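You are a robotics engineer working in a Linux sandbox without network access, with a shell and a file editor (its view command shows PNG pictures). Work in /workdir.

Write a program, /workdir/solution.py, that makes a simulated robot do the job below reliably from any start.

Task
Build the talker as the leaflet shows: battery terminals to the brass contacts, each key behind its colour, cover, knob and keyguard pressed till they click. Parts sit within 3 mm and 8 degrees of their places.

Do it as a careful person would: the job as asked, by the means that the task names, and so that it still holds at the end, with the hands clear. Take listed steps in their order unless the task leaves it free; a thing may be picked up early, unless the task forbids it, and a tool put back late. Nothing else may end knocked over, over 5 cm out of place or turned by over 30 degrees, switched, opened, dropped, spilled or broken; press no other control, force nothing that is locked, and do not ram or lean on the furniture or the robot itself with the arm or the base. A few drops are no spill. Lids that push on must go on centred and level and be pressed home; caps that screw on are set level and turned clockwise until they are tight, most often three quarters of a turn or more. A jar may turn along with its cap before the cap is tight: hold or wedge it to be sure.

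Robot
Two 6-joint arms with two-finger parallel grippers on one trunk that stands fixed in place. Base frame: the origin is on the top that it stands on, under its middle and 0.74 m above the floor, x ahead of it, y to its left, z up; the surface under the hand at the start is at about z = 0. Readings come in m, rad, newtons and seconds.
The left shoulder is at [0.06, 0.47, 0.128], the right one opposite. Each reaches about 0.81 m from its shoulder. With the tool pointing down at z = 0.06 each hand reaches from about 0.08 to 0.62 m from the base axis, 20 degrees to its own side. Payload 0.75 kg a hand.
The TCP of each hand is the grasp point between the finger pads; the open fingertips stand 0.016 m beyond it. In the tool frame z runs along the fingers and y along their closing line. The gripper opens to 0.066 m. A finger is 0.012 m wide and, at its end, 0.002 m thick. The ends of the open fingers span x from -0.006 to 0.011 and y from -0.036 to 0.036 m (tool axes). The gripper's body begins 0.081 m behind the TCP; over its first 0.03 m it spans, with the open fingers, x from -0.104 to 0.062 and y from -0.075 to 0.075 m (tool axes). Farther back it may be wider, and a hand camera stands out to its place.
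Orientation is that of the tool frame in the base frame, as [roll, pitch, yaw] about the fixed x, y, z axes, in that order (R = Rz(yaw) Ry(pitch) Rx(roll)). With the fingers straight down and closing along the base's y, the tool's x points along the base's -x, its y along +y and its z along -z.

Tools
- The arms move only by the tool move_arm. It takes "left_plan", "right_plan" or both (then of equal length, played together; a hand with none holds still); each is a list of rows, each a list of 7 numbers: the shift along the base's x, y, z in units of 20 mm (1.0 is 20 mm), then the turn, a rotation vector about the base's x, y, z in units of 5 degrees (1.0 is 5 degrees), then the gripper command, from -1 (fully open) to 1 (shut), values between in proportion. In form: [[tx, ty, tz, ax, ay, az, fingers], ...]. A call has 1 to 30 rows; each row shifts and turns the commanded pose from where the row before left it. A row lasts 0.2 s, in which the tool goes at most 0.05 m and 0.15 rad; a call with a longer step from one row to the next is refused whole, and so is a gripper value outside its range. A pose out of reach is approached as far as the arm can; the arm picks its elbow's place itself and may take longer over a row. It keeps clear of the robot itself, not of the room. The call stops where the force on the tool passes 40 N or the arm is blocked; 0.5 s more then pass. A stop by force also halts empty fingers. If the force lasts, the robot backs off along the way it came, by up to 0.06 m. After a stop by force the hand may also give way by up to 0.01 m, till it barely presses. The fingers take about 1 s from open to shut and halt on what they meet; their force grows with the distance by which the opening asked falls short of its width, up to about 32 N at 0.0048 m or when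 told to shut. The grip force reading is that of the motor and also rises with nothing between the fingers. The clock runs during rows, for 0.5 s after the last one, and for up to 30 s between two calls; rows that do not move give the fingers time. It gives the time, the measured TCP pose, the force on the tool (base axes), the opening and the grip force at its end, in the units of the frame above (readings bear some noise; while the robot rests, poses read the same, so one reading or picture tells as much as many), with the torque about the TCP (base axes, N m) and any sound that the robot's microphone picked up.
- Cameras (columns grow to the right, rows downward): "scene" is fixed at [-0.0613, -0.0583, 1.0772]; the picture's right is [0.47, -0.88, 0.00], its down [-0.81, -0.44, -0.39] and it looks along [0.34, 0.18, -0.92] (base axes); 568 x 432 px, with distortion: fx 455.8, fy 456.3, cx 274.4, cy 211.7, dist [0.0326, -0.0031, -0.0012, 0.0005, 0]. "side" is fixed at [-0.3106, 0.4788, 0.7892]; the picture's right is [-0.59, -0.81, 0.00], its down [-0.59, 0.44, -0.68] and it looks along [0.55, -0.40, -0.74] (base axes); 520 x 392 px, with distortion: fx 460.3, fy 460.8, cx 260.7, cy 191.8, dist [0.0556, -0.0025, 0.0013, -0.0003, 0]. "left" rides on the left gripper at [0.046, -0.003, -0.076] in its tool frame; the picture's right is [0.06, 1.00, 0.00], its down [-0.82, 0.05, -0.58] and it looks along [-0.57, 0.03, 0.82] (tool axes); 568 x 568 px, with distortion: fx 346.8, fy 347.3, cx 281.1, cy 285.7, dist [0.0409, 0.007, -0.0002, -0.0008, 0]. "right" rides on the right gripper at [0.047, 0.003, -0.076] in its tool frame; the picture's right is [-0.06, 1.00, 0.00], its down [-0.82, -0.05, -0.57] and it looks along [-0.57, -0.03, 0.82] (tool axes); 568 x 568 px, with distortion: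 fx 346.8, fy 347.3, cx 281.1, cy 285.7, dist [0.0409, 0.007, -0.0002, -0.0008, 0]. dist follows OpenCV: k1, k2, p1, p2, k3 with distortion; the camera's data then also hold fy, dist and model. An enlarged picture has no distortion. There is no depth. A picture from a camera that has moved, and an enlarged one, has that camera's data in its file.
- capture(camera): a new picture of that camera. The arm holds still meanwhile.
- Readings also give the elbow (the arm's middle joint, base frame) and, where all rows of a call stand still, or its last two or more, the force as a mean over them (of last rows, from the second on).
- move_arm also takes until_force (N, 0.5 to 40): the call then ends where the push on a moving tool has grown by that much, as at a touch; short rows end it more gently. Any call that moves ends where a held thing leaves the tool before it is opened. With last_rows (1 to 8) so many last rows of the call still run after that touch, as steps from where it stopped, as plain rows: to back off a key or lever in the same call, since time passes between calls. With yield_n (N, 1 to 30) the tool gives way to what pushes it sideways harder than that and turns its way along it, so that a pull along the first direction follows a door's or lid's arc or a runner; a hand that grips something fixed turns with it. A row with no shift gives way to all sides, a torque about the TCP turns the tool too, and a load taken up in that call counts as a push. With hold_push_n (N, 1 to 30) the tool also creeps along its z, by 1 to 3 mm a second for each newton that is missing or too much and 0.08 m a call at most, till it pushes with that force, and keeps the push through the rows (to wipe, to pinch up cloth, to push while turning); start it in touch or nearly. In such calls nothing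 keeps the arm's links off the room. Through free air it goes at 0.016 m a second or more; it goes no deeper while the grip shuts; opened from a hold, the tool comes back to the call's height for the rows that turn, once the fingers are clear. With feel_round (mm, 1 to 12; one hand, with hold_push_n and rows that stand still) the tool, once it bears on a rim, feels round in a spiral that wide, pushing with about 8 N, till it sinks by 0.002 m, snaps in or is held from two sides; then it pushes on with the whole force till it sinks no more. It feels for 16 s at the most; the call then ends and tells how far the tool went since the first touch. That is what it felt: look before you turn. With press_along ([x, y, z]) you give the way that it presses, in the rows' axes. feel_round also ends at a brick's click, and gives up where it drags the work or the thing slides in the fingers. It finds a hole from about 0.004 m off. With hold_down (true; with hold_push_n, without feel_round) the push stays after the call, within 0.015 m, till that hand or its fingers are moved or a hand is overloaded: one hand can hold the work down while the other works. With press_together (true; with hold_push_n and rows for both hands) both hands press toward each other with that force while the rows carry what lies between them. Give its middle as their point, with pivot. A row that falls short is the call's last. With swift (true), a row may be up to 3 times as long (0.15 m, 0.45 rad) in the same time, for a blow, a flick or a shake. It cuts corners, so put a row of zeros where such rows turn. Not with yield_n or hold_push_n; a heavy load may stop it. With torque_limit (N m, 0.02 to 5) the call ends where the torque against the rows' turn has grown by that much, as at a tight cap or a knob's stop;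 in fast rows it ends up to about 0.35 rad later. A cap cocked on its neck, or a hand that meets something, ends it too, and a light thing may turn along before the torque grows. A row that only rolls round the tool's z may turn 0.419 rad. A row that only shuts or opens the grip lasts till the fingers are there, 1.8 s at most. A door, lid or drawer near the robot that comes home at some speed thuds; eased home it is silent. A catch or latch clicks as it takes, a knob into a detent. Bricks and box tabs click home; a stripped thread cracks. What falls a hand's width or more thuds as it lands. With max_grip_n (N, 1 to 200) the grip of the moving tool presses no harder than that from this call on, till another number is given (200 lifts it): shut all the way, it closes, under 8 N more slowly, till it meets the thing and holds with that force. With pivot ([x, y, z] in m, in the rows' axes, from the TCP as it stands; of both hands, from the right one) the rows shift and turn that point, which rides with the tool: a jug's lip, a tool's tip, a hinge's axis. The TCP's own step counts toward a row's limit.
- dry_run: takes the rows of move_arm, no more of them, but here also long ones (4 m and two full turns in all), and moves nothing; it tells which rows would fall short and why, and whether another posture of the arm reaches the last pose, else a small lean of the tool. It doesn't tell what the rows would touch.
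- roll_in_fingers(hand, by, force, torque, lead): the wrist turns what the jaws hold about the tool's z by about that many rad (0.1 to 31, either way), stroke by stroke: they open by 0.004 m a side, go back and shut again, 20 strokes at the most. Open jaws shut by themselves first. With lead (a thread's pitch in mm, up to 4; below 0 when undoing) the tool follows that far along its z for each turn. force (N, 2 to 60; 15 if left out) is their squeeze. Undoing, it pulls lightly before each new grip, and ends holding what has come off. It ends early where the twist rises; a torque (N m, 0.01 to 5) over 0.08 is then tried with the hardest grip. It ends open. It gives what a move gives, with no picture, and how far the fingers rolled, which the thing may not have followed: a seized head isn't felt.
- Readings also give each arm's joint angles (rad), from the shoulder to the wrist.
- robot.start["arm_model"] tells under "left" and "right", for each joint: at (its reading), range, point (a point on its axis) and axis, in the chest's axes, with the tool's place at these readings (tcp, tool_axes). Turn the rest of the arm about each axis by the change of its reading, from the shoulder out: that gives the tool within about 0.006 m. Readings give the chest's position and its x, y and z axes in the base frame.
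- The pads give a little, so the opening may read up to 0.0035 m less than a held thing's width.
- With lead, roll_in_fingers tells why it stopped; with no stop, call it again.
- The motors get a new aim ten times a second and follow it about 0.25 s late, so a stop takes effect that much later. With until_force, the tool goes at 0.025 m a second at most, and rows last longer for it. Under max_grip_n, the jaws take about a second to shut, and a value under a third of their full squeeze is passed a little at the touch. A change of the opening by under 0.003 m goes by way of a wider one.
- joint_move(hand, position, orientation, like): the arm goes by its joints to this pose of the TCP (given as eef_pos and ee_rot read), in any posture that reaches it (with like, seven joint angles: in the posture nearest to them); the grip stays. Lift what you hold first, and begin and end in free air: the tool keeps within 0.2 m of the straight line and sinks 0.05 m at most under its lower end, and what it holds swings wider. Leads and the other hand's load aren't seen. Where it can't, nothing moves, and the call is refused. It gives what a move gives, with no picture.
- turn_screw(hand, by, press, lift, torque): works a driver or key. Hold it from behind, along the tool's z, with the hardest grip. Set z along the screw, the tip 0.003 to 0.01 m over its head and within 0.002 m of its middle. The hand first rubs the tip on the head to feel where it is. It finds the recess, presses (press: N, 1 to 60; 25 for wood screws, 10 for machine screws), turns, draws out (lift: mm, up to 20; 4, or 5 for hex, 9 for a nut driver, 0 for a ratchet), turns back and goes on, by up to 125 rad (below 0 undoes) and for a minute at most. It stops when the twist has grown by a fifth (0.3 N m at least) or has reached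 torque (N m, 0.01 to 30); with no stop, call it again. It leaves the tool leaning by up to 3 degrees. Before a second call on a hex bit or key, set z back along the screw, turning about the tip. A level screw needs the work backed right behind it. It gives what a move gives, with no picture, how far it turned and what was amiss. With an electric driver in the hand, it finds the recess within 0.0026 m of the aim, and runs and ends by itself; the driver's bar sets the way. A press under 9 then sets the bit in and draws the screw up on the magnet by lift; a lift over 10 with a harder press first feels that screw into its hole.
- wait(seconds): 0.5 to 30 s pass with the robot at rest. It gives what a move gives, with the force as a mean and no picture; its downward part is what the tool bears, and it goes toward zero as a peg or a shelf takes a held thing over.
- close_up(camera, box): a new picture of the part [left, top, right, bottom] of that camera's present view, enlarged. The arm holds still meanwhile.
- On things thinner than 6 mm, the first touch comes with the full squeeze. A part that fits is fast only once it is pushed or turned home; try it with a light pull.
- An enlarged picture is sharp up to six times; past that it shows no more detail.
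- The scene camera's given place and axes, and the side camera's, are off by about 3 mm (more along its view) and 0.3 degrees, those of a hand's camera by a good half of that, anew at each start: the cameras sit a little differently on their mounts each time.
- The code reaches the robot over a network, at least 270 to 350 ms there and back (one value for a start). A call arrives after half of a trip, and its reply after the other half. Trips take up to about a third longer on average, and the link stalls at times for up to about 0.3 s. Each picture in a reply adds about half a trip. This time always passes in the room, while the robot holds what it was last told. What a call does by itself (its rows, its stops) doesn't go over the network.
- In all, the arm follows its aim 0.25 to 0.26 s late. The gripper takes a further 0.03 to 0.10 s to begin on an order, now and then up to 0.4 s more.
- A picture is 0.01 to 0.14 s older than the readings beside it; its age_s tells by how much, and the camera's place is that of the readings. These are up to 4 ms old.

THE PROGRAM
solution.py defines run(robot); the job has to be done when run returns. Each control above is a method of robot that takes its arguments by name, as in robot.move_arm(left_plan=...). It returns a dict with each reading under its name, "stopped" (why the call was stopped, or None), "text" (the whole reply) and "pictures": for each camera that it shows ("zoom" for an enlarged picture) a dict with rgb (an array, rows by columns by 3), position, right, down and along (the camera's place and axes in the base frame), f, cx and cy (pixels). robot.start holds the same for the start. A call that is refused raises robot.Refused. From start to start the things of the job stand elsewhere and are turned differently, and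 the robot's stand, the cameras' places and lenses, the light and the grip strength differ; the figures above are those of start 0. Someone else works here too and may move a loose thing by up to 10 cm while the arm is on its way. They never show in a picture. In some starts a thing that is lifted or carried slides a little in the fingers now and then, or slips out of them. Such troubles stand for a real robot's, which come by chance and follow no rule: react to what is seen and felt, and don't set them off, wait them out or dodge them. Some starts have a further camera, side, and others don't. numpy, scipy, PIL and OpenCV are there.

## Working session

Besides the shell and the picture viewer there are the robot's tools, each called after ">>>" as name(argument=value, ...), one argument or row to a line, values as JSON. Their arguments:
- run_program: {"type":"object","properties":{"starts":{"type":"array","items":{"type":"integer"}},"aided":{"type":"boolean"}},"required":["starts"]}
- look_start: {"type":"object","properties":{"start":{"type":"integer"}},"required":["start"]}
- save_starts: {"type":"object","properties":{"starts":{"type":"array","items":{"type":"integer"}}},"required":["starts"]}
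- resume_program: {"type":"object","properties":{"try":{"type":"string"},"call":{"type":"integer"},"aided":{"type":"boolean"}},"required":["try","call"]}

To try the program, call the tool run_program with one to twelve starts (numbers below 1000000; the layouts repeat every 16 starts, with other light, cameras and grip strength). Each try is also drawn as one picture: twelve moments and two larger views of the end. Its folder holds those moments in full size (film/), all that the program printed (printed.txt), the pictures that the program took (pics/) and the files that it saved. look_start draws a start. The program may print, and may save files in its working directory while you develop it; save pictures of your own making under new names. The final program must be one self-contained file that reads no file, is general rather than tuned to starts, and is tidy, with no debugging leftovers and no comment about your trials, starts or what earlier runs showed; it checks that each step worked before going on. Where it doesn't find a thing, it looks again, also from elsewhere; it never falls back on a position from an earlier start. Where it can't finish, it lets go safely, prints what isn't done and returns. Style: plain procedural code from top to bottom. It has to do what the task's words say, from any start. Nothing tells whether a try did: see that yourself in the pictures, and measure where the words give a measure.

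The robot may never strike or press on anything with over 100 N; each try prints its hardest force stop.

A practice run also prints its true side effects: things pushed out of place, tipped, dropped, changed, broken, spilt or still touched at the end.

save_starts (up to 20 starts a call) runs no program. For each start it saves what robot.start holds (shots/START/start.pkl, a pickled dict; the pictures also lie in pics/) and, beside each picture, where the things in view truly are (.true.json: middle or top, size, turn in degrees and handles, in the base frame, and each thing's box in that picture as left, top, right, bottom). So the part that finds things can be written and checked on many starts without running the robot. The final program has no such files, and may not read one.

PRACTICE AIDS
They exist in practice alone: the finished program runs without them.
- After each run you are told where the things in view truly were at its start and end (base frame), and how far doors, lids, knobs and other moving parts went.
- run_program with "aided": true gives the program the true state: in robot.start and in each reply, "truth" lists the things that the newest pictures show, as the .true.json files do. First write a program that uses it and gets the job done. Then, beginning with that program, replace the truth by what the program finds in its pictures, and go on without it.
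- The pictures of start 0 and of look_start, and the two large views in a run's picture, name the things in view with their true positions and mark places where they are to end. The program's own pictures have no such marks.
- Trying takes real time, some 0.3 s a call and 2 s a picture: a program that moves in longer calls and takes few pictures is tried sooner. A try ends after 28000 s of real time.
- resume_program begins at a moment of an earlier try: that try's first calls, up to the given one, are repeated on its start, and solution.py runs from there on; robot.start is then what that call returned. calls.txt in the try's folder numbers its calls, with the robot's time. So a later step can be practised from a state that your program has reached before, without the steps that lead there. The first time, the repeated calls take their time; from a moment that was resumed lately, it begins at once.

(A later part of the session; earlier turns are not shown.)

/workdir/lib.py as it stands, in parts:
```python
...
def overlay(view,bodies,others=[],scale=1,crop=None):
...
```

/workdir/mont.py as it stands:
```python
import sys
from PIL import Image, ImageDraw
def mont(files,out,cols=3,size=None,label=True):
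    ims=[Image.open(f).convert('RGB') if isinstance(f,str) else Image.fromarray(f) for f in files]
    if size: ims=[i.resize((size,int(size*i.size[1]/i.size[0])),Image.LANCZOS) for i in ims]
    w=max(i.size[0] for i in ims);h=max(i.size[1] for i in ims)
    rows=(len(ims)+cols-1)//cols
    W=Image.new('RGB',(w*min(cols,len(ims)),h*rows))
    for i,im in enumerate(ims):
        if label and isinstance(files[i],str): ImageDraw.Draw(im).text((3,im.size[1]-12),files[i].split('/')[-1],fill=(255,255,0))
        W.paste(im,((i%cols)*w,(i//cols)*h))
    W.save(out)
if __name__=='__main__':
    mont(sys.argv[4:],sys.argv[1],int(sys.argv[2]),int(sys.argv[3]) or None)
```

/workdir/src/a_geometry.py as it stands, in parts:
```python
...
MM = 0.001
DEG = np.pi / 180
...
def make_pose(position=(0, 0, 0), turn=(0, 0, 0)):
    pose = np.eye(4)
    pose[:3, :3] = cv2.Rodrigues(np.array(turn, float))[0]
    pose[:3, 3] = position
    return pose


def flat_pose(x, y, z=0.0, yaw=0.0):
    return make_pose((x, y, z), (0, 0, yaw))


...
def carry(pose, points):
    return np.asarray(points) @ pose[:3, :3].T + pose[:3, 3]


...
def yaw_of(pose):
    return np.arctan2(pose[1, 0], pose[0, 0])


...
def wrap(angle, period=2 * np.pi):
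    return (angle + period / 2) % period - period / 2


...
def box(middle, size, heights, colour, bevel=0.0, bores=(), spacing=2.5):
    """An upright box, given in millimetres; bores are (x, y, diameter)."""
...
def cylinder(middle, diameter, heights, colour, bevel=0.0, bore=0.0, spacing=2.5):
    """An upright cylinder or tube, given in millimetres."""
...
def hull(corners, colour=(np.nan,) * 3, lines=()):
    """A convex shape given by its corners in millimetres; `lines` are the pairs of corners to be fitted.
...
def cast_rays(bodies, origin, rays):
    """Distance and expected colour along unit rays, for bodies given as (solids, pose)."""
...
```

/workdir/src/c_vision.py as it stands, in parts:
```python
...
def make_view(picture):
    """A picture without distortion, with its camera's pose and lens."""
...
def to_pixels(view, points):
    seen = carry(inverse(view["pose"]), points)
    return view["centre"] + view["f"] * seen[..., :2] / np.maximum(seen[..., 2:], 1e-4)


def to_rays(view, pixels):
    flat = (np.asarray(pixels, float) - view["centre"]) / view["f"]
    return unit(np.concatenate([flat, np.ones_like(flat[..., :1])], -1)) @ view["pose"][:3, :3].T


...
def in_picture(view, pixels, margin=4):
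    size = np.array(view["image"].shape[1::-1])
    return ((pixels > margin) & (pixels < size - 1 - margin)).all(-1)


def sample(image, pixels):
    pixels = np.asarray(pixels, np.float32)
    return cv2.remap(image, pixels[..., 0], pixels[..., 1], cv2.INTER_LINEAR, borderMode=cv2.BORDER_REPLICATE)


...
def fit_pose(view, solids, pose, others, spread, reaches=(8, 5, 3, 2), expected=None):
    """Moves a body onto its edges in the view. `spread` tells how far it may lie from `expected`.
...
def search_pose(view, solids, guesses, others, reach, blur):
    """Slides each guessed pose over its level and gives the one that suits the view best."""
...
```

>>> run_program(
  starts=[0,1,7,13],
  aided=true,
)

```text
start 0: the program ran to its end; ended at 13 s after 18 calls; force stops 0; side effects: none; picture: runs/009_start0/film.png
truly, at the start (base frame, m): block battery middle [0.297, 0.178, 0.013], turned -71.0 degrees; small speaker middle [0.295, 0.305, 0.01], turned 171.0 degrees; key switch middle [0.591, 0.237, 0.013], turned -97.0 degrees; blue key middle [0.157, -0.242, 0.013], turned -92.0 degrees; key switch middle [0.178, -0.052, 0.013], turned 155.0 degrees; green key middle [0.183, -0.341, 0.013], turned -103.0 degrees; key switch middle [0.095, 0.35, 0.013], turned 150.0 degrees; red key middle [0.2, -0.144, 0.013], turned -109.0 degrees; speaker cover middle [0.398, 0.265, 0.017], turned -90.0 degrees; volume knob middle [0.198, 0.336, 0.01], turned 6.0 degrees; keyguard middle [0.364, -0.265, 0.014], turned -92.0 degrees; talker base middle [0.317, 0.02, 0.028], turned -90.0 degrees; leaflet middle [0.583, -0.085, 0.133], turned -79.0 degrees
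truly, at the end (base frame, m): block battery middle [0.297, 0.178, 0.013], turned -71.0 degrees; small speaker middle [0.295, 0.305, 0.01], turned 171.0 degrees; key switch middle [0.591, 0.237, 0.013], turned -97.0 degrees; blue key middle [0.157, -0.242, 0.013], turned -92.0 degrees; key switch middle [0.178, -0.052, 0.013], turned 155.0 degrees; green key middle [0.183, -0.341, 0.013], turned -103.0 degrees; key switch middle [0.095, 0.35, 0.013], turned 150.0 degrees; red key middle [0.2, -0.144, 0.013], turned -109.0 degrees; speaker cover middle [0.398, 0.265, 0.017], turned -90.0 degrees; volume knob middle [0.198, 0.336, 0.01], turned 6.0 degrees; keyguard middle [0.364, -0.265, 0.014], turned -92.0 degrees

start 1: the program ran to its end; ended at 13 s after 18 calls; force stops 0; side effects: none; picture: runs/009_start1/film.png
truly, at the start (base frame, m): block battery middle [0.1, 0.12, 0.013], turned -128.0 degrees; small speaker middle [0.107, -0.109, 0.01], turned -98.0 degrees; key switch middle [0.161, 0.213, 0.013], turned -137.0 degrees; blue key middle [0.121, -0.242, 0.013], turned 148.0 degrees; key switch middle [0.419, -0.035, 0.013], turned 55.0 degrees; green key middle [0.192, -0.409, 0.013], turned -68.0 degrees; key switch middle [0.239, 0.22, 0.013], turned -17.0 degrees; red key middle [0.202, -0.212, 0.013], turned -108.0 degrees; speaker cover middle [0.437, 0.247, 0.017], turned -62.0 degrees; volume knob middle [0.293, 0.315, 0.01], turned -167.0 degrees; keyguard middle [0.369, -0.274, 0.014], turned -91.0 degrees; talker base middle [0.267, -0.03, 0.028], turned -90.0 degrees; leaflet middle [0.556, -0.096, 0.133], turned -88.0 degrees
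truly, at the end (base frame, m): block battery middle [0.1, 0.12, 0.013], turned -128.0 degrees; small speaker middle [0.107, -0.109, 0.01], turned -98.0 degrees; key switch middle [0.161, 0.213, 0.013], turned -137.0 degrees; blue key middle [0.121, -0.242, 0.013], turned 148.0 degrees; key switch middle [0.419, -0.035, 0.013], turned 55.0 degrees; green key middle [0.192, -0.409, 0.013], turned -68.0 degrees; key switch middle [0.239, 0.22, 0.013], turned -17.0 degrees; red key middle [0.202, -0.212, 0.013], turned -108.0 degrees; speaker cover middle [0.437, 0.247, 0.017], turned -62.0 degrees; volume knob middle [0.293, 0.315, 0.01], turned -167.0 degrees; keyguard middle [0.369, -0.274, 0.014], turned -91.0 degrees

start 7: the program ran to its end; ended at 14 s after 18 calls; force stops 0; side effects: none; picture: runs/009_start7/film.png
truly, at the start (base frame, m): block battery middle [0.118, 0.119, 0.013], turned -104.0 degrees; small speaker middle [0.517, 0.33, 0.01], turned -179.0 degrees; key switch middle [0.263, -0.135, 0.013], turned -40.0 degrees; blue key middle [0.179, -0.251, 0.013], turned -118.0 degrees; key switch middle [0.171, 0.104, 0.013], turned 128.0 degrees; green key middle [0.28, -0.365, 0.013], turned -95.0 degrees; key switch middle [0.433, 0.052, 0.013], turned -164.0 degrees; red key middle [0.196, -0.166, 0.013], turned 90.0 degrees; speaker cover middle [0.413, 0.321, 0.017], turned -88.0 degrees; volume knob middle [0.19, 0.302, 0.01], turned -82.0 degrees; keyguard middle [0.378, -0.287, 0.014], turned -77.0 degrees; talker base middle [0.317, 0.02, 0.028], turned -90.0 degrees; leaflet middle [0.579, 0.014, 0.133], turned -86.0 degrees
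truly, at the end (base frame, m): block battery middle [0.118, 0.119, 0.013], turned -104.0 degrees; small speaker middle [0.517, 0.33, 0.01], turned -179.0 degrees; key switch middle [0.263, -0.135, 0.013], turned -40.0 degrees; blue key middle [0.179, -0.251, 0.013], turned -118.0 degrees; key switch middle [0.171, 0.104, 0.013], turned 128.0 degrees; green key middle [0.28, -0.365, 0.013], turned -95.0 degrees; key switch middle [0.433, 0.052, 0.013], turned -164.0 degrees; red key middle [0.196, -0.166, 0.013], turned 90.0 degrees; speaker cover middle [0.413, 0.321, 0.017], turned -88.0 degrees; volume knob middle [0.19, 0.302, 0.01], turned -82.0 degrees; keyguard middle [0.378, -0.287, 0.014], turned -77.0 degrees

start 13: the program ran to its end; ended at 13 s after 18 calls; force stops 0; side effects: none; picture: runs/009_start13/film.png
truly, at the start (base frame, m): block battery middle [0.294, 0.121, 0.013], turned -139.0 degrees; small speaker middle [0.221, 0.432, 0.01], turned -75.0 degrees; key switch middle [0.422, 0.102, 0.013], turned -113.0 degrees; blue key middle [0.138, -0.317, 0.013], turned -178.0 degrees; key switch middle [0.406, 0.051, 0.013], turned -168.0 degrees; green key middle [0.222, -0.309, 0.013], turned -95.0 degrees; key switch middle [0.039, 0.292, 0.013], turned 167.0 degrees; red key middle [0.136, -0.155, 0.013], turned -83.0 degrees; speaker cover middle [0.408, 0.288, 0.017], turned 31.0 degrees; volume knob middle [0.072, 0.23, 0.01], turned 162.0 degrees; keyguard middle [0.31, -0.303, 0.014], turned -93.0 degrees; talker base middle [0.267, -0.03, 0.028], turned -90.0 degrees; leaflet middle [0.554, -0.042, 0.133], turned -90.0 degrees
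truly, at the end (base frame, m): block battery middle [0.294, 0.121, 0.013], turned -139.0 degrees; small speaker middle [0.221, 0.432, 0.01], turned -75.0 degrees; key switch middle [0.422, 0.102, 0.013], turned -113.0 degrees; blue key middle [0.138, -0.317, 0.013], turned -178.0 degrees; key switch middle [0.406, 0.051, 0.013], turned -168.0 degrees; green key middle [0.222, -0.309, 0.013], turned -95.0 degrees; key switch middle [0.039, 0.292, 0.013], turned 167.0 degrees; red key middle [0.136, -0.155, 0.013], turned -83.0 degrees; speaker cover middle [0.408, 0.288, 0.017], turned 31.0 degrees; volume knob middle [0.072, 0.23, 0.01], turned 162.0 degrees; keyguard middle [0.31, -0.303, 0.014], turned -93.0 degrees
```

```bash
cd /workdir; cat runs/009_start0/dry.txt | cut -c1-900; python3 -c "
import pickle
o,t=pickle.load(open('runs/009_start0/log.pkl','rb'))
print([(p['f'],p['cx'],p['cy']) for p in o['scene']])"
```

```text
[0.095, 0.35, 0.02] -74 0 {'stopped': None, 'text': "left hand would fall short: row 9 (row 9: the arm would meet the robot's body; short by 0.029 m and 0.0 rad; no clear posture reaches the last pose from here; it does with the tool turned by [0.244, 0.07, 0.0] rad about the base axes)", 'left hand would fall short': "row 9 (row 9: the arm would meet the robot's body; short by 0.029 m and 0.0 rad; no clear posture reaches the last pose from here; it does with the tool turned by [0.244, 0.07, 0.0] rad about the base axes)", 'truth': [{'name': 'block battery', 'centre': [0.297, 0.178, 0.013], 'size': [0.048, 0.018, 0.026], 'yaw': -71.0, 'tilt': 0, 'foot_top_z': [0.0, 0.027]}, {'name': 'small speaker', 'centre': [0.295, 0.305, 0.01], 'size': [0.04, 0.04, 0.02], 'yaw': 171.0, 'tilt': 0, 'foot_top_z': [0.0, 0.02]}, {'name': 'key switch', 'centre':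 [0.591, 0.237, 0.013], 'size': [0.022, 0.022
[0.095, 0.35, 0.02] 16 0 {'stopped': None, 'text': "left hand would fall short: row 8, 9 (row 8: the arm would meet the robot's body; short by 0.036 m and 0.0 rad; no clear posture reaches the last pose from here)", 'left hand would fall short': "row 8, 9 (row 8: the arm would meet the robot's body; short by 0.036 m and 0.0 rad; no clear posture reaches the last pose from here)", 'truth': [{'name': 'block battery', 'centre': [0.297, 0.178, 0.013], 'size': [0.048, 0.018, 0.026], 'yaw': -71.0, 'tilt': 0, 'foot_top_z': [0.0, 0.027]}, {'name': 'small speaker', 'centre': [0.295, 0.305, 0.01], 'size': [0.04, 0.04, 0.02], 'yaw': 171.0, 'tilt': 0, 'foot_top_z': [0.0, 0.02]}, {'name': 'key switch', 'centre': [0.591, 0.237, 0.013], 'size': [0.022, 0.022, 0.026], 'yaw': -97.0, 'tilt': 0, 'foot_top_z': [0.0, 0.026]}, {'name': 'blue key', 'centre': [0.157, -0.242, 0.013], 'size': [0.046, 0.046, 0.026
[0.095, 0.35, 0.02] -74 20 {'stopped': None, 'text': 'every row is in reach', 'every row is in reach': '', 'truth': [{'name': 'block battery', 'centre': [0.297, 0.178, 0.013], 'size': [0.048, 0.018, 0.026], 'yaw': -71.0, 'tilt': 0, 'foot_top_z': [0.0, 0.027]}, {'name': 'small speaker', 'centre': [0.295, 0.305, 0.01], 'size': [0.04, 0.04, 0.02], 'yaw': 171.0, 'tilt': 0, 'foot_top_z': [0.0, 0.02]}, {'name': 'key switch', 'centre': [0.591, 0.237, 0.013], 'size': [0.022, 0.022, 0.026], 'yaw': -97.0, 'tilt': 0, 'foot_top_z': [0.0, 0.026]}, {'name': 'blue key', 'centre': [0.157, -0.242, 0.013], 'size': [0.046, 0.046, 0.026], 'yaw': -92.0, 'tilt': 0, 'foot_top_z': [0.0, 0.026]}, {'name': 'key switch', 'centre': [0.178, -0.052, 0.013], 'size': [0.022, 0.022, 0.026], 'yaw': 155.0, 'tilt': 0, 'foot_top_z': [0.0, 0.026]}, {'name': 'green key', 'centre':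 [0.183, -0.341, 0.013], 'size': [0.046, 0.046
[0.095, 0.35, 0.02] 90 0 {'stopped': None, 'text': "left hand would fall short: row 8, 9 (row 8: the arm would meet the robot's body; short by 0.013 m and 0.0 rad; no clear posture reaches the last pose from here; it does with the tool turned by [0.367, 0.367, 0.0] rad about the base axes)", 'left hand would fall short': "row 8, 9 (row 8: the arm would meet the robot's body; short by 0.013 m and 0.0 rad; no clear posture reaches the last pose from here; it does with the tool turned by [0.367, 0.367, 0.0] rad about the base axes)", 'truth': [{'name': 'block battery', 'centre': [0.297, 0.178, 0.013], 'size': [0.048, 0.018, 0.026], 'yaw': -71.0, 'tilt': 0, 'foot_top_z': [0.0, 0.027]}, {'name': 'small speaker', 'centre': [0.295, 0.305, 0.01], 'size': [0.04, 0.04, 0.02], 'yaw': 171.0, 'tilt': 0, 'foot_top_z': [0.0, 0.02]}, {'name': 'key switch', 'centre': [0.591, 0.237, 0.013], 'size': [0.022
[0.024, 0.093, 0.02] -90 0 {'stopped': None, 'text': "left hand would fall short: row 9 (row 9: the arm would meet the robot's body; short by 0.029 m and 0.0 rad; no clear posture reaches the last pose from here; it does with the tool turned by [0.0, 0.262, 0.0] rad about the base axes)", 'left hand would fall short': "row 9 (row 9: the arm would meet the robot's body; short by 0.029 m and 0.0 rad; no clear posture reaches the last pose from here; it does with the tool turned by [0.0, 0.262, 0.0] rad about the base axes)", 'truth': [{'name': 'block battery', 'centre': [0.297, 0.178, 0.013], 'size': [0.048, 0.018, 0.026], 'yaw': -71.0, 'tilt': 0, 'foot_top_z': [0.0, 0.027]}, {'name': 'small speaker', 'centre': [0.295, 0.305, 0.01], 'size': [0.04, 0.04, 0.02], 'yaw': 171.0, 'tilt': 0, 'foot_top_z': [0.0, 0.02]}, {'name': 'key switch', 'centre':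 [0.591, 0.237, 0.013], 'size': [0.022, 0.022,
[0.024, 0.093, 0.02] 0 0 {'stopped': None, 'text': "left hand would fall short: row 9 (row 9: the arm would meet the robot's body; short by 0.023 m and 0.0 rad; no clear posture reaches the last pose from here; it does with the tool turned by [-0.524, 0.0, 0.0] rad about the base axes)", 'left hand would fall short': "row 9 (row 9: the arm would meet the robot's body; short by 0.023 m and 0.0 rad; no clear posture reaches the last pose from here; it does with the tool turned by [-0.524, 0.0, 0.0] rad about the base axes)", 'truth': [{'name': 'block battery', 'centre': [0.297, 0.178, 0.013], 'size': [0.048, 0.018, 0.026], 'yaw': -71.0, 'tilt': 0, 'foot_top_z': [0.0, 0.027]}, {'name': 'small speaker', 'centre': [0.295, 0.305, 0.01], 'size': [0.04, 0.04, 0.02], 'yaw': 171.0, 'tilt': 0, 'foot_top_z': [0.0, 0.02]}, {'name': 'key switch', 'centre': [0.591, 0.237, 0.013], 'size': [0.022, 0.022,
[0.359, -0.104, 0.08] -60 0 {'stopped': None, 'text': 'left hand would fall short: row 5, 6, 7, 8, 9 (row 5: the arm is stretched; short by 0.02 m and 0.035 rad; no clear posture reaches the last pose from here; it does with the tool turned by [-0.454, -0.262, 0.0] rad about the base axes)', 'left hand would fall short': 'row 5, 6, 7, 8, 9 (row 5: the arm is stretched; short by 0.02 m and 0.035 rad; no clear posture reaches the last pose from here; it does with the tool turned by [-0.454, -0.262, 0.0] rad about the base axes)', 'truth': [{'name': 'block battery', 'centre': [0.297, 0.178, 0.013], 'size': [0.048, 0.018, 0.026], 'yaw': -71.0, 'tilt': 0, 'foot_top_z': [0.0, 0.027]}, {'name': 'small speaker', 'centre': [0.295, 0.305, 0.01], 'size': [0.04, 0.04, 0.02], 'yaw': 171.0, 'tilt': 0, 'foot_top_z': [0.0, 0.02]}, {'name': 'key switch', 'centre':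 [0.591, 0.237, 0.013], 'size': [0.022, 0
[(1385.1, 824.9, 636.5), (1377.2, 823.0, 203.8), (1381.9, 824.1, -229.2), (1373.2, 256.8, 634.4), (1372.0, 256.8, 203.9), (1372.6, 256.6, -227.1), (1384.3, -311.2, 635.6), (1378.8, -309.9, 203.8), (1382.7, -311.1, -228.8)]
```

```bash
cd /workdir && cp src/b_models.py old_b_models.py && cat > src/b_models.py <<'EOF'
# ---------------------------------------------------------------- the kit
# Each thing's origin is the middle of its underside. The base's x runs from the labels to the
# back and its y from the red label to the blue one; a long part's x runs along it.

WOOD = (185, 145, 90)
SLATE, GREY, WHITE, BLACK = (80, 80, 82), (175, 172, 165), (205, 195, 180), (42, 40, 38)
STEEL, BRASS, YELLOW, TEAL = (150, 140, 128), (185, 130, 30), (225, 170, 35), (50, 125, 85)
HOLLOW = (85, 65, 40)
KEY_COLOURS = {"blue": (50, 95, 170), "green": (55, 140, 65), "red": (195, 50, 42)}
SIDE_SHADE = 0.7

FLOOR = 6.0
FRONT_ROW, BACK_ROW = -23.8, 42.3
KEY_PLACES = {"blue": 68.0, "green": 0.0, "red": -68.0}
BATTERY_Y, SPEAKER_Y, SHAFT_Y = 58.0, -18.0, -74.0


def frame(x, y, size, wall, top):
    walls = []
    for sign in (-1, 1):
        walls.append(box((x + sign * (size[0] - wall) / 2, y), (wall, size[1]), (FLOOR, top), GREY, 1.0))
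        walls.append(box((x, y + sign * (size[1] - wall) / 2), (size[0], wall), (FLOOR, top), GREY, 1.0))
    return walls


def base_solids():
    solids = [box((0, 0), (149.8, 223.5), (0, FLOOR), SLATE, 2.8, spacing=4)]
    for colour, y in KEY_PLACES.items():
        solids.append(box((-63.7, y), (15.7, 57.0), (FLOOR, FLOOR + 0.1), KEY_COLOURS[colour]))
        solids += frame(FRONT_ROW, y, (28.8, 28.8), 2.8, 11.9)
    solids += frame(BACK_ROW, BATTERY_Y, (24.9, 55.7), 3.0, 13.4)
    solids.append(box((BACK_ROW, 30.8), (13.0, 3.5), (13.4, 29.2), BRASS, 0.8))
    solids.append(cylinder((BACK_ROW, SPEAKER_Y), 47.4, (FLOOR, 11.3), GREY, 1.0, 41.0))
    for diameter, heights in ((16, (FLOOR, 17.1)), (9, (17.1, 35.6)), (6, (35.6, 50.0))):
        solids.append(cylinder((BACK_ROW, SHAFT_Y), diameter, heights, STEEL, 0.5))
    return solids + [box((x, y), (50.6, 6.0), (FLOOR - 2, 12.2), GREY, 1.7)
                     for x in (FRONT_ROW, BACK_ROW) for y in (-101.6, 101.6)]


def battery_solids():
    solids = [box((0, 0), (45.0, 17.5), (0, 26.5), TEAL, 1.0, spacing=1.5)]
    solids += [box((16.0, y), (11.0, 0.1), (1.5, 25.0), WHITE, spacing=6) for y in (-8.8, 8.8)]
    return solids + [box((24.2, 0), (3.4, 7.0), (z - 3.5, z + 3.5), STEEL, 1.5) for z in (6.9, 19.6)]


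def make_kind(solids, size, tint, symmetry, width=0.0, depth=0.0):
    """`symmetry` is the turn that leaves a thing looking the same, in degrees; 0 for a round one.

    The fingers take it across `width` with their tips `depth` above its underside.
    """
    return {"solids": solids, "size": np.array(size) * MM, "tint": tint, "symmetry": symmetry * DEG,
            "width": width * MM, "tips": depth * MM}


KINDS = {
    "base": make_kind(base_solids(), (150, 224, 6), "slate", 360),
    "leaflet": make_kind([hull([(x, y, z) for x in (-210, 210) for y, z in ((-96, 0), (45, 265), (96, 0))],
                               WHITE, ((0, 3), (0, 1), (3, 4)))], (420, 192, 0), "white", 360),
    "battery": make_kind(battery_solids(), (45, 17.5, 26.5), "green", 360, 17.5, 10.5),
    "speaker": make_kind([cylinder((0, 0), 40.0, (0, 20), STEEL, 0.3, spacing=3),
                          cylinder((0, 0), 37.3, (20, 20.1), BLACK, spacing=1.2)], (40, 40, 20), "black", 0, 40, 8),
    "cover": make_kind([box((0, 0), (216, 58), (0, 34), WHITE, 0.3),
                        cylinder((74, 0), 9.0, (34, 34.1), BLACK, spacing=1)], (216, 58, 34), "white", 360, 58, 16),
    "knob": make_kind([cylinder((0, 0), 21.0, (0, 9), BLACK, 0.3, spacing=1),
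                       cylinder((0, 0), 22.3, (9, 19), BLACK, 0.3, spacing=0.7)], (22, 22, 19), "black", 0, 22, 6),
    "switch": make_kind([box((0, 0), (22, 22), (0, 16.5), BLACK, 0.9, spacing=1.2),
                         cylinder((0, 0), 9.15, (16.5, 26), YELLOW, 1.0, spacing=0.8)], (22, 22, 16.5), "black", 90, 22, 7.5),
    "keyguard": make_kind([box((0, 0), (216, 58), (0, 28), WHITE, 0.3)] +
                          [cylinder((x, 0), 42.0, (28, 28.1), HOLLOW) for x in KEY_PLACES.values()],
                          (216, 58, 28), "white", 180, 58, 18),
}
KINDS.update({f"{name} key": make_kind([cylinder((0, 0), 46.0, (0, 2.5), colour, 0.5, spacing=1.5),
                                        cylinder((0, 0), 39.6, (0.5, 26), colour, 2.6, spacing=1.5)],
                                       (43, 43, 26), name, 0, 39.6, 11) for name, colour in KEY_COLOURS.items()})


# ---------------------------------------------------------------- the gripper

FULL_OPENING = 66 * MM
FINGERTIP = np.array([3.5, 0, 16]) * MM


def taper(*sections):
    """The corners of a shape whose sections are given as (z, span in x, span in y)."""
    return np.array([(x, y, z) for z, xs, ys in sections for x in xs for y in ys], float)


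FINGER_END = taper((16, (-0.9, 9.1), (0, 1.7)), (-10, (-8.1, 14.5), (1.45, 11.9)))
FINGER_SHADES = (taper((17, (-2, 10), (-0.8, 3)), (-70, (-30, 24), (0.5, 39))),
                 taper((-49, (-40, 24), (8, 75)), (-95, (-60, 24), (8, 75))))
FINGERS = {side: [hull(corners * (1, side, 1)) for corners in FINGER_SHADES] for side in (-1, 1)}


def finger_bodies(tool, opening):
    return [(solids, tool @ make_pose((0, side * opening / 2, 0))) for side, solids in FINGERS.items()]


EOF
cat > src/c_vision2.py <<'EOF'
# ---------------------------------------------------------------- finding things on the table

TABLE = np.array([[-0.08, -0.64], [0.76, 0.64]])
CELL = 2 * MM


def tints_of(colours):
    """Which plain colours these are, once the table's wood reads as WOOD."""
    r, g, b = np.moveaxis(np.asarray(colours) + 4.0, -1, 0)
    light, neutral = (r + g + b) / 3, (b > 0.66 * r) & (b < 1.4 * r) & (g < 1.25 * r)
    return {"red": (r > 1.9 * g) & (r > 1.9 * b), "green": (g > 1.12 * r) & (g > 1.12 * b) & (g > 45),
            "blue": (b > 1.5 * r) & (b > 1.2 * g) & (b > 55), "yellow": (b < 0.42 * g) & (r < 1.6 * g) & (g > 100) & (r > g),
            "black": (light < 68) & (b > 0.56 * r) & (b < 1.5 * r) & (g < 1.3 * r),
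            "slate": neutral & (light > 45) & (light < 125), "white": neutral & (light > 125)}


def balance(view):
    """Scales a view's colours so that the table reads as WOOD, and sorts its pixels by tint."""
    if "tints" not in view:
        few = view["image"][::5, ::5].reshape(-1, 3)
        r, g, b = few.T
        wooden = (r > 1.02 * g) & (r < 1.6 * g) & (b > 0.42 * g) & (b < 0.78 * g) & (g > 45)
        gains = np.array(WOOD) / np.median(few[wooden], 0) if wooden.sum() > 200 else np.ones(3)
        view["colours"] = cv2.GaussianBlur(view["image"], (0, 0), 0.8) * gains.astype(np.float32)
        view["tints"] = tints_of(view["colours"])
    return view["tints"]


def likely_places(view, kind, others, area, count):
    """The poses in the area at which a patch of the kind's colour and size lies, the likeliest first."""
    tints, size = balance(view), kind["size"]
    patch = tints[kind["tint"]] | tints["yellow"] if kind is KINDS["switch"] else tints[kind["tint"]]
    margin = size[:2].max() / 2 + 10 * MM
    xs, ys = (np.arange(low - margin, high + margin, CELL) for low, high in area.T)
    grid = np.stack([*np.meshgrid(xs, ys, indexing="ij"), np.full((len(xs), len(ys)), 0.7 * size[2])], -1)
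    pixels = to_pixels(view, grid)
    plan = sample(patch.astype(np.float32), pixels) * in_picture(view, pixels)
    steps = np.arange(-int(margin / CELL), int(margin / CELL) + 1) * CELL
    dx, dy = np.meshgrid(steps, steps, indexing="ij")
    yaws = np.arange(0, np.pi, 7.5 * DEG) if size[0] != size[1] else np.zeros(1)
    scores = []
    for yaw in yaws:
        outside = np.maximum(np.abs(dx * np.cos(yaw) + dy * np.sin(yaw)) - size[0] / 2,
                             np.abs(dy * np.cos(yaw) - dx * np.sin(yaw)) - size[1] / 2)
        if len(yaws) == 1:
            outside = np.hypot(dx, dy) - size[0] / 2
        inner, outer = outside < -MM, (outside > 4 * MM) & (outside < 10 * MM)
        scores.append(cv2.filter2D(plan, -1, (inner / inner.sum() - outer / outer.sum()).astype(np.float32)))
    turn, scores = np.argmax(scores, 0), np.max(scores, 0)
    scores[~((grid[..., :2] > area[0]) & (grid[..., :2] < area[1])).all(-1)] = 0
    places = []
    while len(places) < count and scores.max() > 0.25:
        at = np.unravel_index(scores.argmax(), scores.shape)
        places.append(flat_pose(*grid[at][:2], 0, yaws[turn[at]]))
        scores[np.linalg.norm(grid - grid[at], axis=-1) < 0.75 * size[:2].max()] = 0
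    return places


def pixels_around(view, kind, pose):
    """An even spread of pixels over the place that a thing takes in the view."""
    corners = to_pixels(view, carry(pose, np.concatenate([solid["edges"][:, :3] for solid in kind["solids"]])))
    low = np.maximum(corners.min(0) - 6, 3)
    high = np.maximum(np.minimum(corners.max(0) + 6, np.array(view["image"].shape[1::-1]) - 4), low + 1)
    step = max(1.0, np.sqrt(np.prod(high - low) / 9000))
    return np.stack(np.meshgrid(*(np.arange(a, b, step) for a, b in zip(low, high))), -1).reshape(-1, 2)


def expected_colours(view, kind, pose, others, pixels):
    """The colours that these pixels should have, and which of them show the thing itself."""
    eye, rays = view["pose"][:3, 3], to_rays(view, pixels)
    depth, colours = cast_rays([(kind["solids"], pose)], eye, rays)
    hidden = cast_rays(others, eye, rays)[0] < depth
    colours[hidden] = np.nan
    return colours, np.isfinite(depth) & ~hidden


def colour_match(view, kind, pose, others):
    """The share of a thing's upper faces that has the right tint; of several tints, the worst."""
    balance(view)
    pixels = pixels_around(view, kind, pose)
    colours, shown = expected_colours(view, kind, pose, others, pixels)
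    seen, shares = tints_of(sample(view["colours"], pixels[None])[0]), []
    for colour in {tuple(solid["colour"]) for solid in kind["solids"]}:
        chosen = shown & (colours == colour).all(1)
        names = [name for name in (kind["tint"], "yellow") if tints_of(colour)[name] and colour != BRASS]
        if chosen.sum() > 12 and names:
            shares.append(seen[names[0]][chosen].mean() - 4 * (kind is KINDS["knob"]) * seen["yellow"][chosen].mean())
        elif chosen.sum() > 12 and colour == HOLLOW:
            shares.append(min(1.0, 1.5 * (1 - seen["white"][chosen].mean())))
    return min(shares, default=0.0)


def right_way_round(view, kind, pose, others):
    """From -1 to 1: how much better the view suits this pose than the same one turned end for end."""
    balance(view)
    turned = pose @ flat_pose(0, 0, 0, np.pi)
    pixels = np.concatenate([pixels_around(view, kind, p) for p in (pose, turned)])
    options = [expected_colours(view, kind, p, others, pixels)[0] for p in (pose, turned)]
    tint = kind["tint"] if kind is not KINDS["base"] else "red"
    this, other = (tints_of(colours)[tint] for colours in options)
    telling = (this != other) & np.isfinite(options[0] + options[1]).all(1)
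    if not telling.any():
        return 0.0
    seen = tints_of(sample(view["colours"], pixels[None, telling])[0])[tint]
    return (2.0 * (seen == this[telling]) - 1).sum() / (telling.sum() + 15)


def find_things(view, name, others, area=TABLE, count=4, slack=1.0):
    """The things of a kind that stand in an area of the table, the best match first.

    `slack` scales how far the view's own height and tilt may be off.
    """
    kind, found = KINDS[name], []
    spread = np.array([10 * MM, 10 * MM, slack * MM, 0.3 * slack * DEG, 0.3 * slack * DEG, 10 * DEG])
    turns = {90: np.arange(0, 90, 15), 180: (-4, 4), 360: (-4, 4, 176, 184)}.get(round(kind["symmetry"] / DEG), (0,))
    if name == "battery":
        turns = np.arange(-24, 25, 8)
    for place in likely_places(view, kind, others, area, count):
        scale = view["f"] / np.linalg.norm(place[:3, 3] - view["pose"][:3, 3])
        reach = scale * (6 * MM + 0.08 * kind["size"].max()) * (3 if name == "leaflet" else 1)
        guesses = [place @ flat_pose(0, 0, 0, turn * DEG) for turn in turns]
        blur = max(1, round(reach / 8))
        pose = search_pose(view, kind["solids"], guesses, others, reach, blur)
        fit = fit_pose(view, kind["solids"], pose, others, spread, (2 + 3 * blur, 2 + 2 * blur, 2 + blur, 3, 2))
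        fit["sense"] = 1.0
        if name in ("battery", "cover") and fit["match"] > 0.3:
            fit["sense"] = right_way_round(view, kind, fit["pose"], others)
            if fit["sense"] < 0:
                turned = fit["pose"] @ flat_pose(0, 0, 0, np.pi)
                fit = {**fit_pose(view, kind["solids"], turned, others, spread, (4, 3, 2)), "sense": -fit["sense"]}
        fit["colour"] = colour_match(view, kind, fit["pose"], others) if fit["count"] > 12 else 0.0
        found.append(fit)
    return sorted(found, key=lambda fit: -fit["match"] - fit["colour"])


def join_tiles(picture, tiles, zoom):
    """One large view from enlarged parts of a fixed camera's picture."""
    view = make_view(picture)
    size = np.array(view["image"].shape[1::-1]) * zoom
    view.update(f=view["f"] * zoom, centre=(view["centre"] + 0.5) * zoom - 0.5,
                image=np.zeros((size[1], size[0], 3), np.float32))
    for tile in tiles:
        scale = view["f"] / tile["f"]
        shift = view["centre"] - scale * np.array([tile["cx"], tile["cy"]])
        cv2.warpAffine(np.asarray(tile["rgb"], np.float32), np.c_[scale * np.eye(2), shift], tuple(map(int, size)),
                       view["image"], cv2.INTER_LINEAR, cv2.BORDER_TRANSPARENT)
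    return view


EOF
cat >> lib.py <<'EOF'
NAMES={'block battery':'battery','small speaker':'speaker','key switch':'switch','speaker cover':'cover','volume knob':'knob','talker base':'base'}
EOF
cat > t7.py <<'EOF'
from lib import *
ims=[]
for s in (0,1,7,13):
    o,tr=pickle.load(open(f'runs/009_start{s}/log.pkl','rb'));st=pickle.load(open(f'shots/{s}/start.pkl','rb'))
    v=join_tiles(st['pictures']['scene'],o['scene'],3);t0=time.time();bodies=[]
    print('==',s)
    for n in KINDS:
        F=find_things(v,n,[],count=7 if KINDS[n]['tint']=='black' else 2);txt=''
        for f in F:
            T=[t for t in tr if NAMES.get(t['name'],t['name'])==n]
            t=min(T,key=lambda t:np.linalg.norm(np.array(t['centre'][:2])-f['pose'][:2,3]))
            d=(f['pose'][:2,3]-t['centre'][:2])*1000;sy=KINDS[n]['symmetry']
            if np.linalg.norm(d)<(15 if n!='leaflet' else 90):
                txt+=f" [m{f['match']:.2f} c{f['colour']:.2f} {d[0]:.0f},{d[1]:.0f}"+(f" {wrap(yaw_of(f['pose'])-(t['yaw']+90*(n=='base'))*DEG,sy)/DEG:.0f}deg" if sy else '')+(f" s{f['sense']:.2f}" if f['sense']!=1 else '')+']';bodies.append((KINDS[n]['solids'],f['pose']))
            elif f['match']>0.3 and f['colour']>0.4: txt+=f" x({f['match']:.2f} {f['colour']:.2f})"
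        print(n,txt)
    print(time.time()-t0)
    if s in (1,7):
        ims.append(overlay(v,bodies,[],0.5));tn=v['tints'];im=np.zeros(v['image'].shape,np.uint8)+np.uint8([90,60,20])
        for k,c in (('slate',(120,120,160)),('black',(0,0,0)),('white',(255,255,255)),('red',(255,0,0)),('green',(0,255,0)),('blue',(0,0,255)),('yellow',(255,255,0))): im[tn[k]]=c
        ims.append(im[::2,::2].copy())
mont.mont(ims,'pics/m.png',2,700)
EOF
python3 t7.py
```

```text
== 0
base  [m0.90 c0.95 -4,-4 -0deg]
leaflet  [m0.21 c0.00 8,0 -1deg]
battery  [m0.85 c0.95 -5,-3 1deg s0.39] x(0.35 0.76)
speaker  [m0.84 c0.82 -4,-4] x(0.32 0.47)
cover  [m0.54 c1.00 -5,-5 -0deg s0.78] x(0.40 0.95)
knob  [m1.00 c0.93 -4,-5] x(0.46 0.95) x(0.46 0.77)
switch  [m0.98 c0.82 -4,-4 1deg] [m0.95 c0.81 -4,-5 2deg] [m0.99 c0.61 -5,-4 2deg]
keyguard 
blue key  [m0.96 c0.91 -5,-4]
green key  [m0.92 c0.96 -5,-4] x(0.35 0.52)
red key  [m0.81 c0.96 -4,-4]
6.2640814781188965
== 1
base  [m0.91 c0.92 -1,8 0deg]
leaflet  [m0.10 c0.00 11,13 -4deg]
battery  [m0.92 c0.97 2,9 180deg s0.07] x(0.71 0.71)
speaker  [m0.77 c0.88 0,8] x(0.39 0.98) x(0.39 0.73)
cover  [m0.93 c0.98 -1,8 -0deg s0.89] x(0.78 0.68)
knob  [m1.00 c0.96 -0,7] x(0.33 0.95) x(0.32 0.95)
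switch  [m1.00 c0.79 -1,7 0deg] [m0.86 c0.81 -1,9 0deg] [m0.86 c0.78 -0,7 -1deg]
keyguard  [m0.92 c1.00 -1,9 0deg]
blue key  [m0.95 c0.86 0,9]
green key  [m0.91 c0.97 0,10] x(0.46 0.47)
red key  [m0.94 c0.96 -1,9]
6.23607063293457
== 7
base  [m0.90 c0.93 -3,5 0deg]
leaflet 
battery  [m0.38 c0.78 -6,8 -16deg s0.71]
speaker  [m0.88 c0.90 -2,7] x(0.33 0.93)
cover  [m0.56 c0.98 -2,7 0deg s0.81] x(0.50 0.98)
knob  [m0.98 c0.96 -2,6] x(0.41 0.83) x(0.30 0.70)
switch  [m0.99 c0.85 -2,5 0deg] [m0.98 c0.86 -2,5 0deg] [m0.99 c0.80 -2,6 1deg] x(0.68 0.86) x(0.52 0.63)
keyguard 
blue key  [m0.96 c0.94 -2,4]
green key  [m0.93 c0.97 -2,4]
red key  [m0.96 c0.98 -2,4]
7.141474008560181
== 13
base  [m0.91 c0.94 -2,1 -0deg]
leaflet  [m0.19 c0.00 10,1 -4deg]
battery  [m0.84 c0.94 0,2 179deg s0.05] x(0.35 0.74)
speaker  [m0.91 c0.73 -1,1] x(0.41 0.69) x(0.37 0.62) x(0.36 0.59)
cover  [m1.00 c0.99 -1,1 0deg s0.82] x(0.44 0.93)
knob  [m1.00 c0.87 -1,1] x(0.33 0.90) x(0.39 0.78) x(0.30 0.83)
switch  [m0.99 c0.83 -1,1 -0deg] [m1.00 c0.81 -1,1 -0deg] [m0.91 c0.72 -1,1 -1deg]
keyguard 
blue key  [m0.98 c0.85 -2,2]
green key  [m0.90 c0.96 -2,1] x(0.45 0.49)
red key  [m0.89 c0.95 -2,2]
6.717864990234375
```

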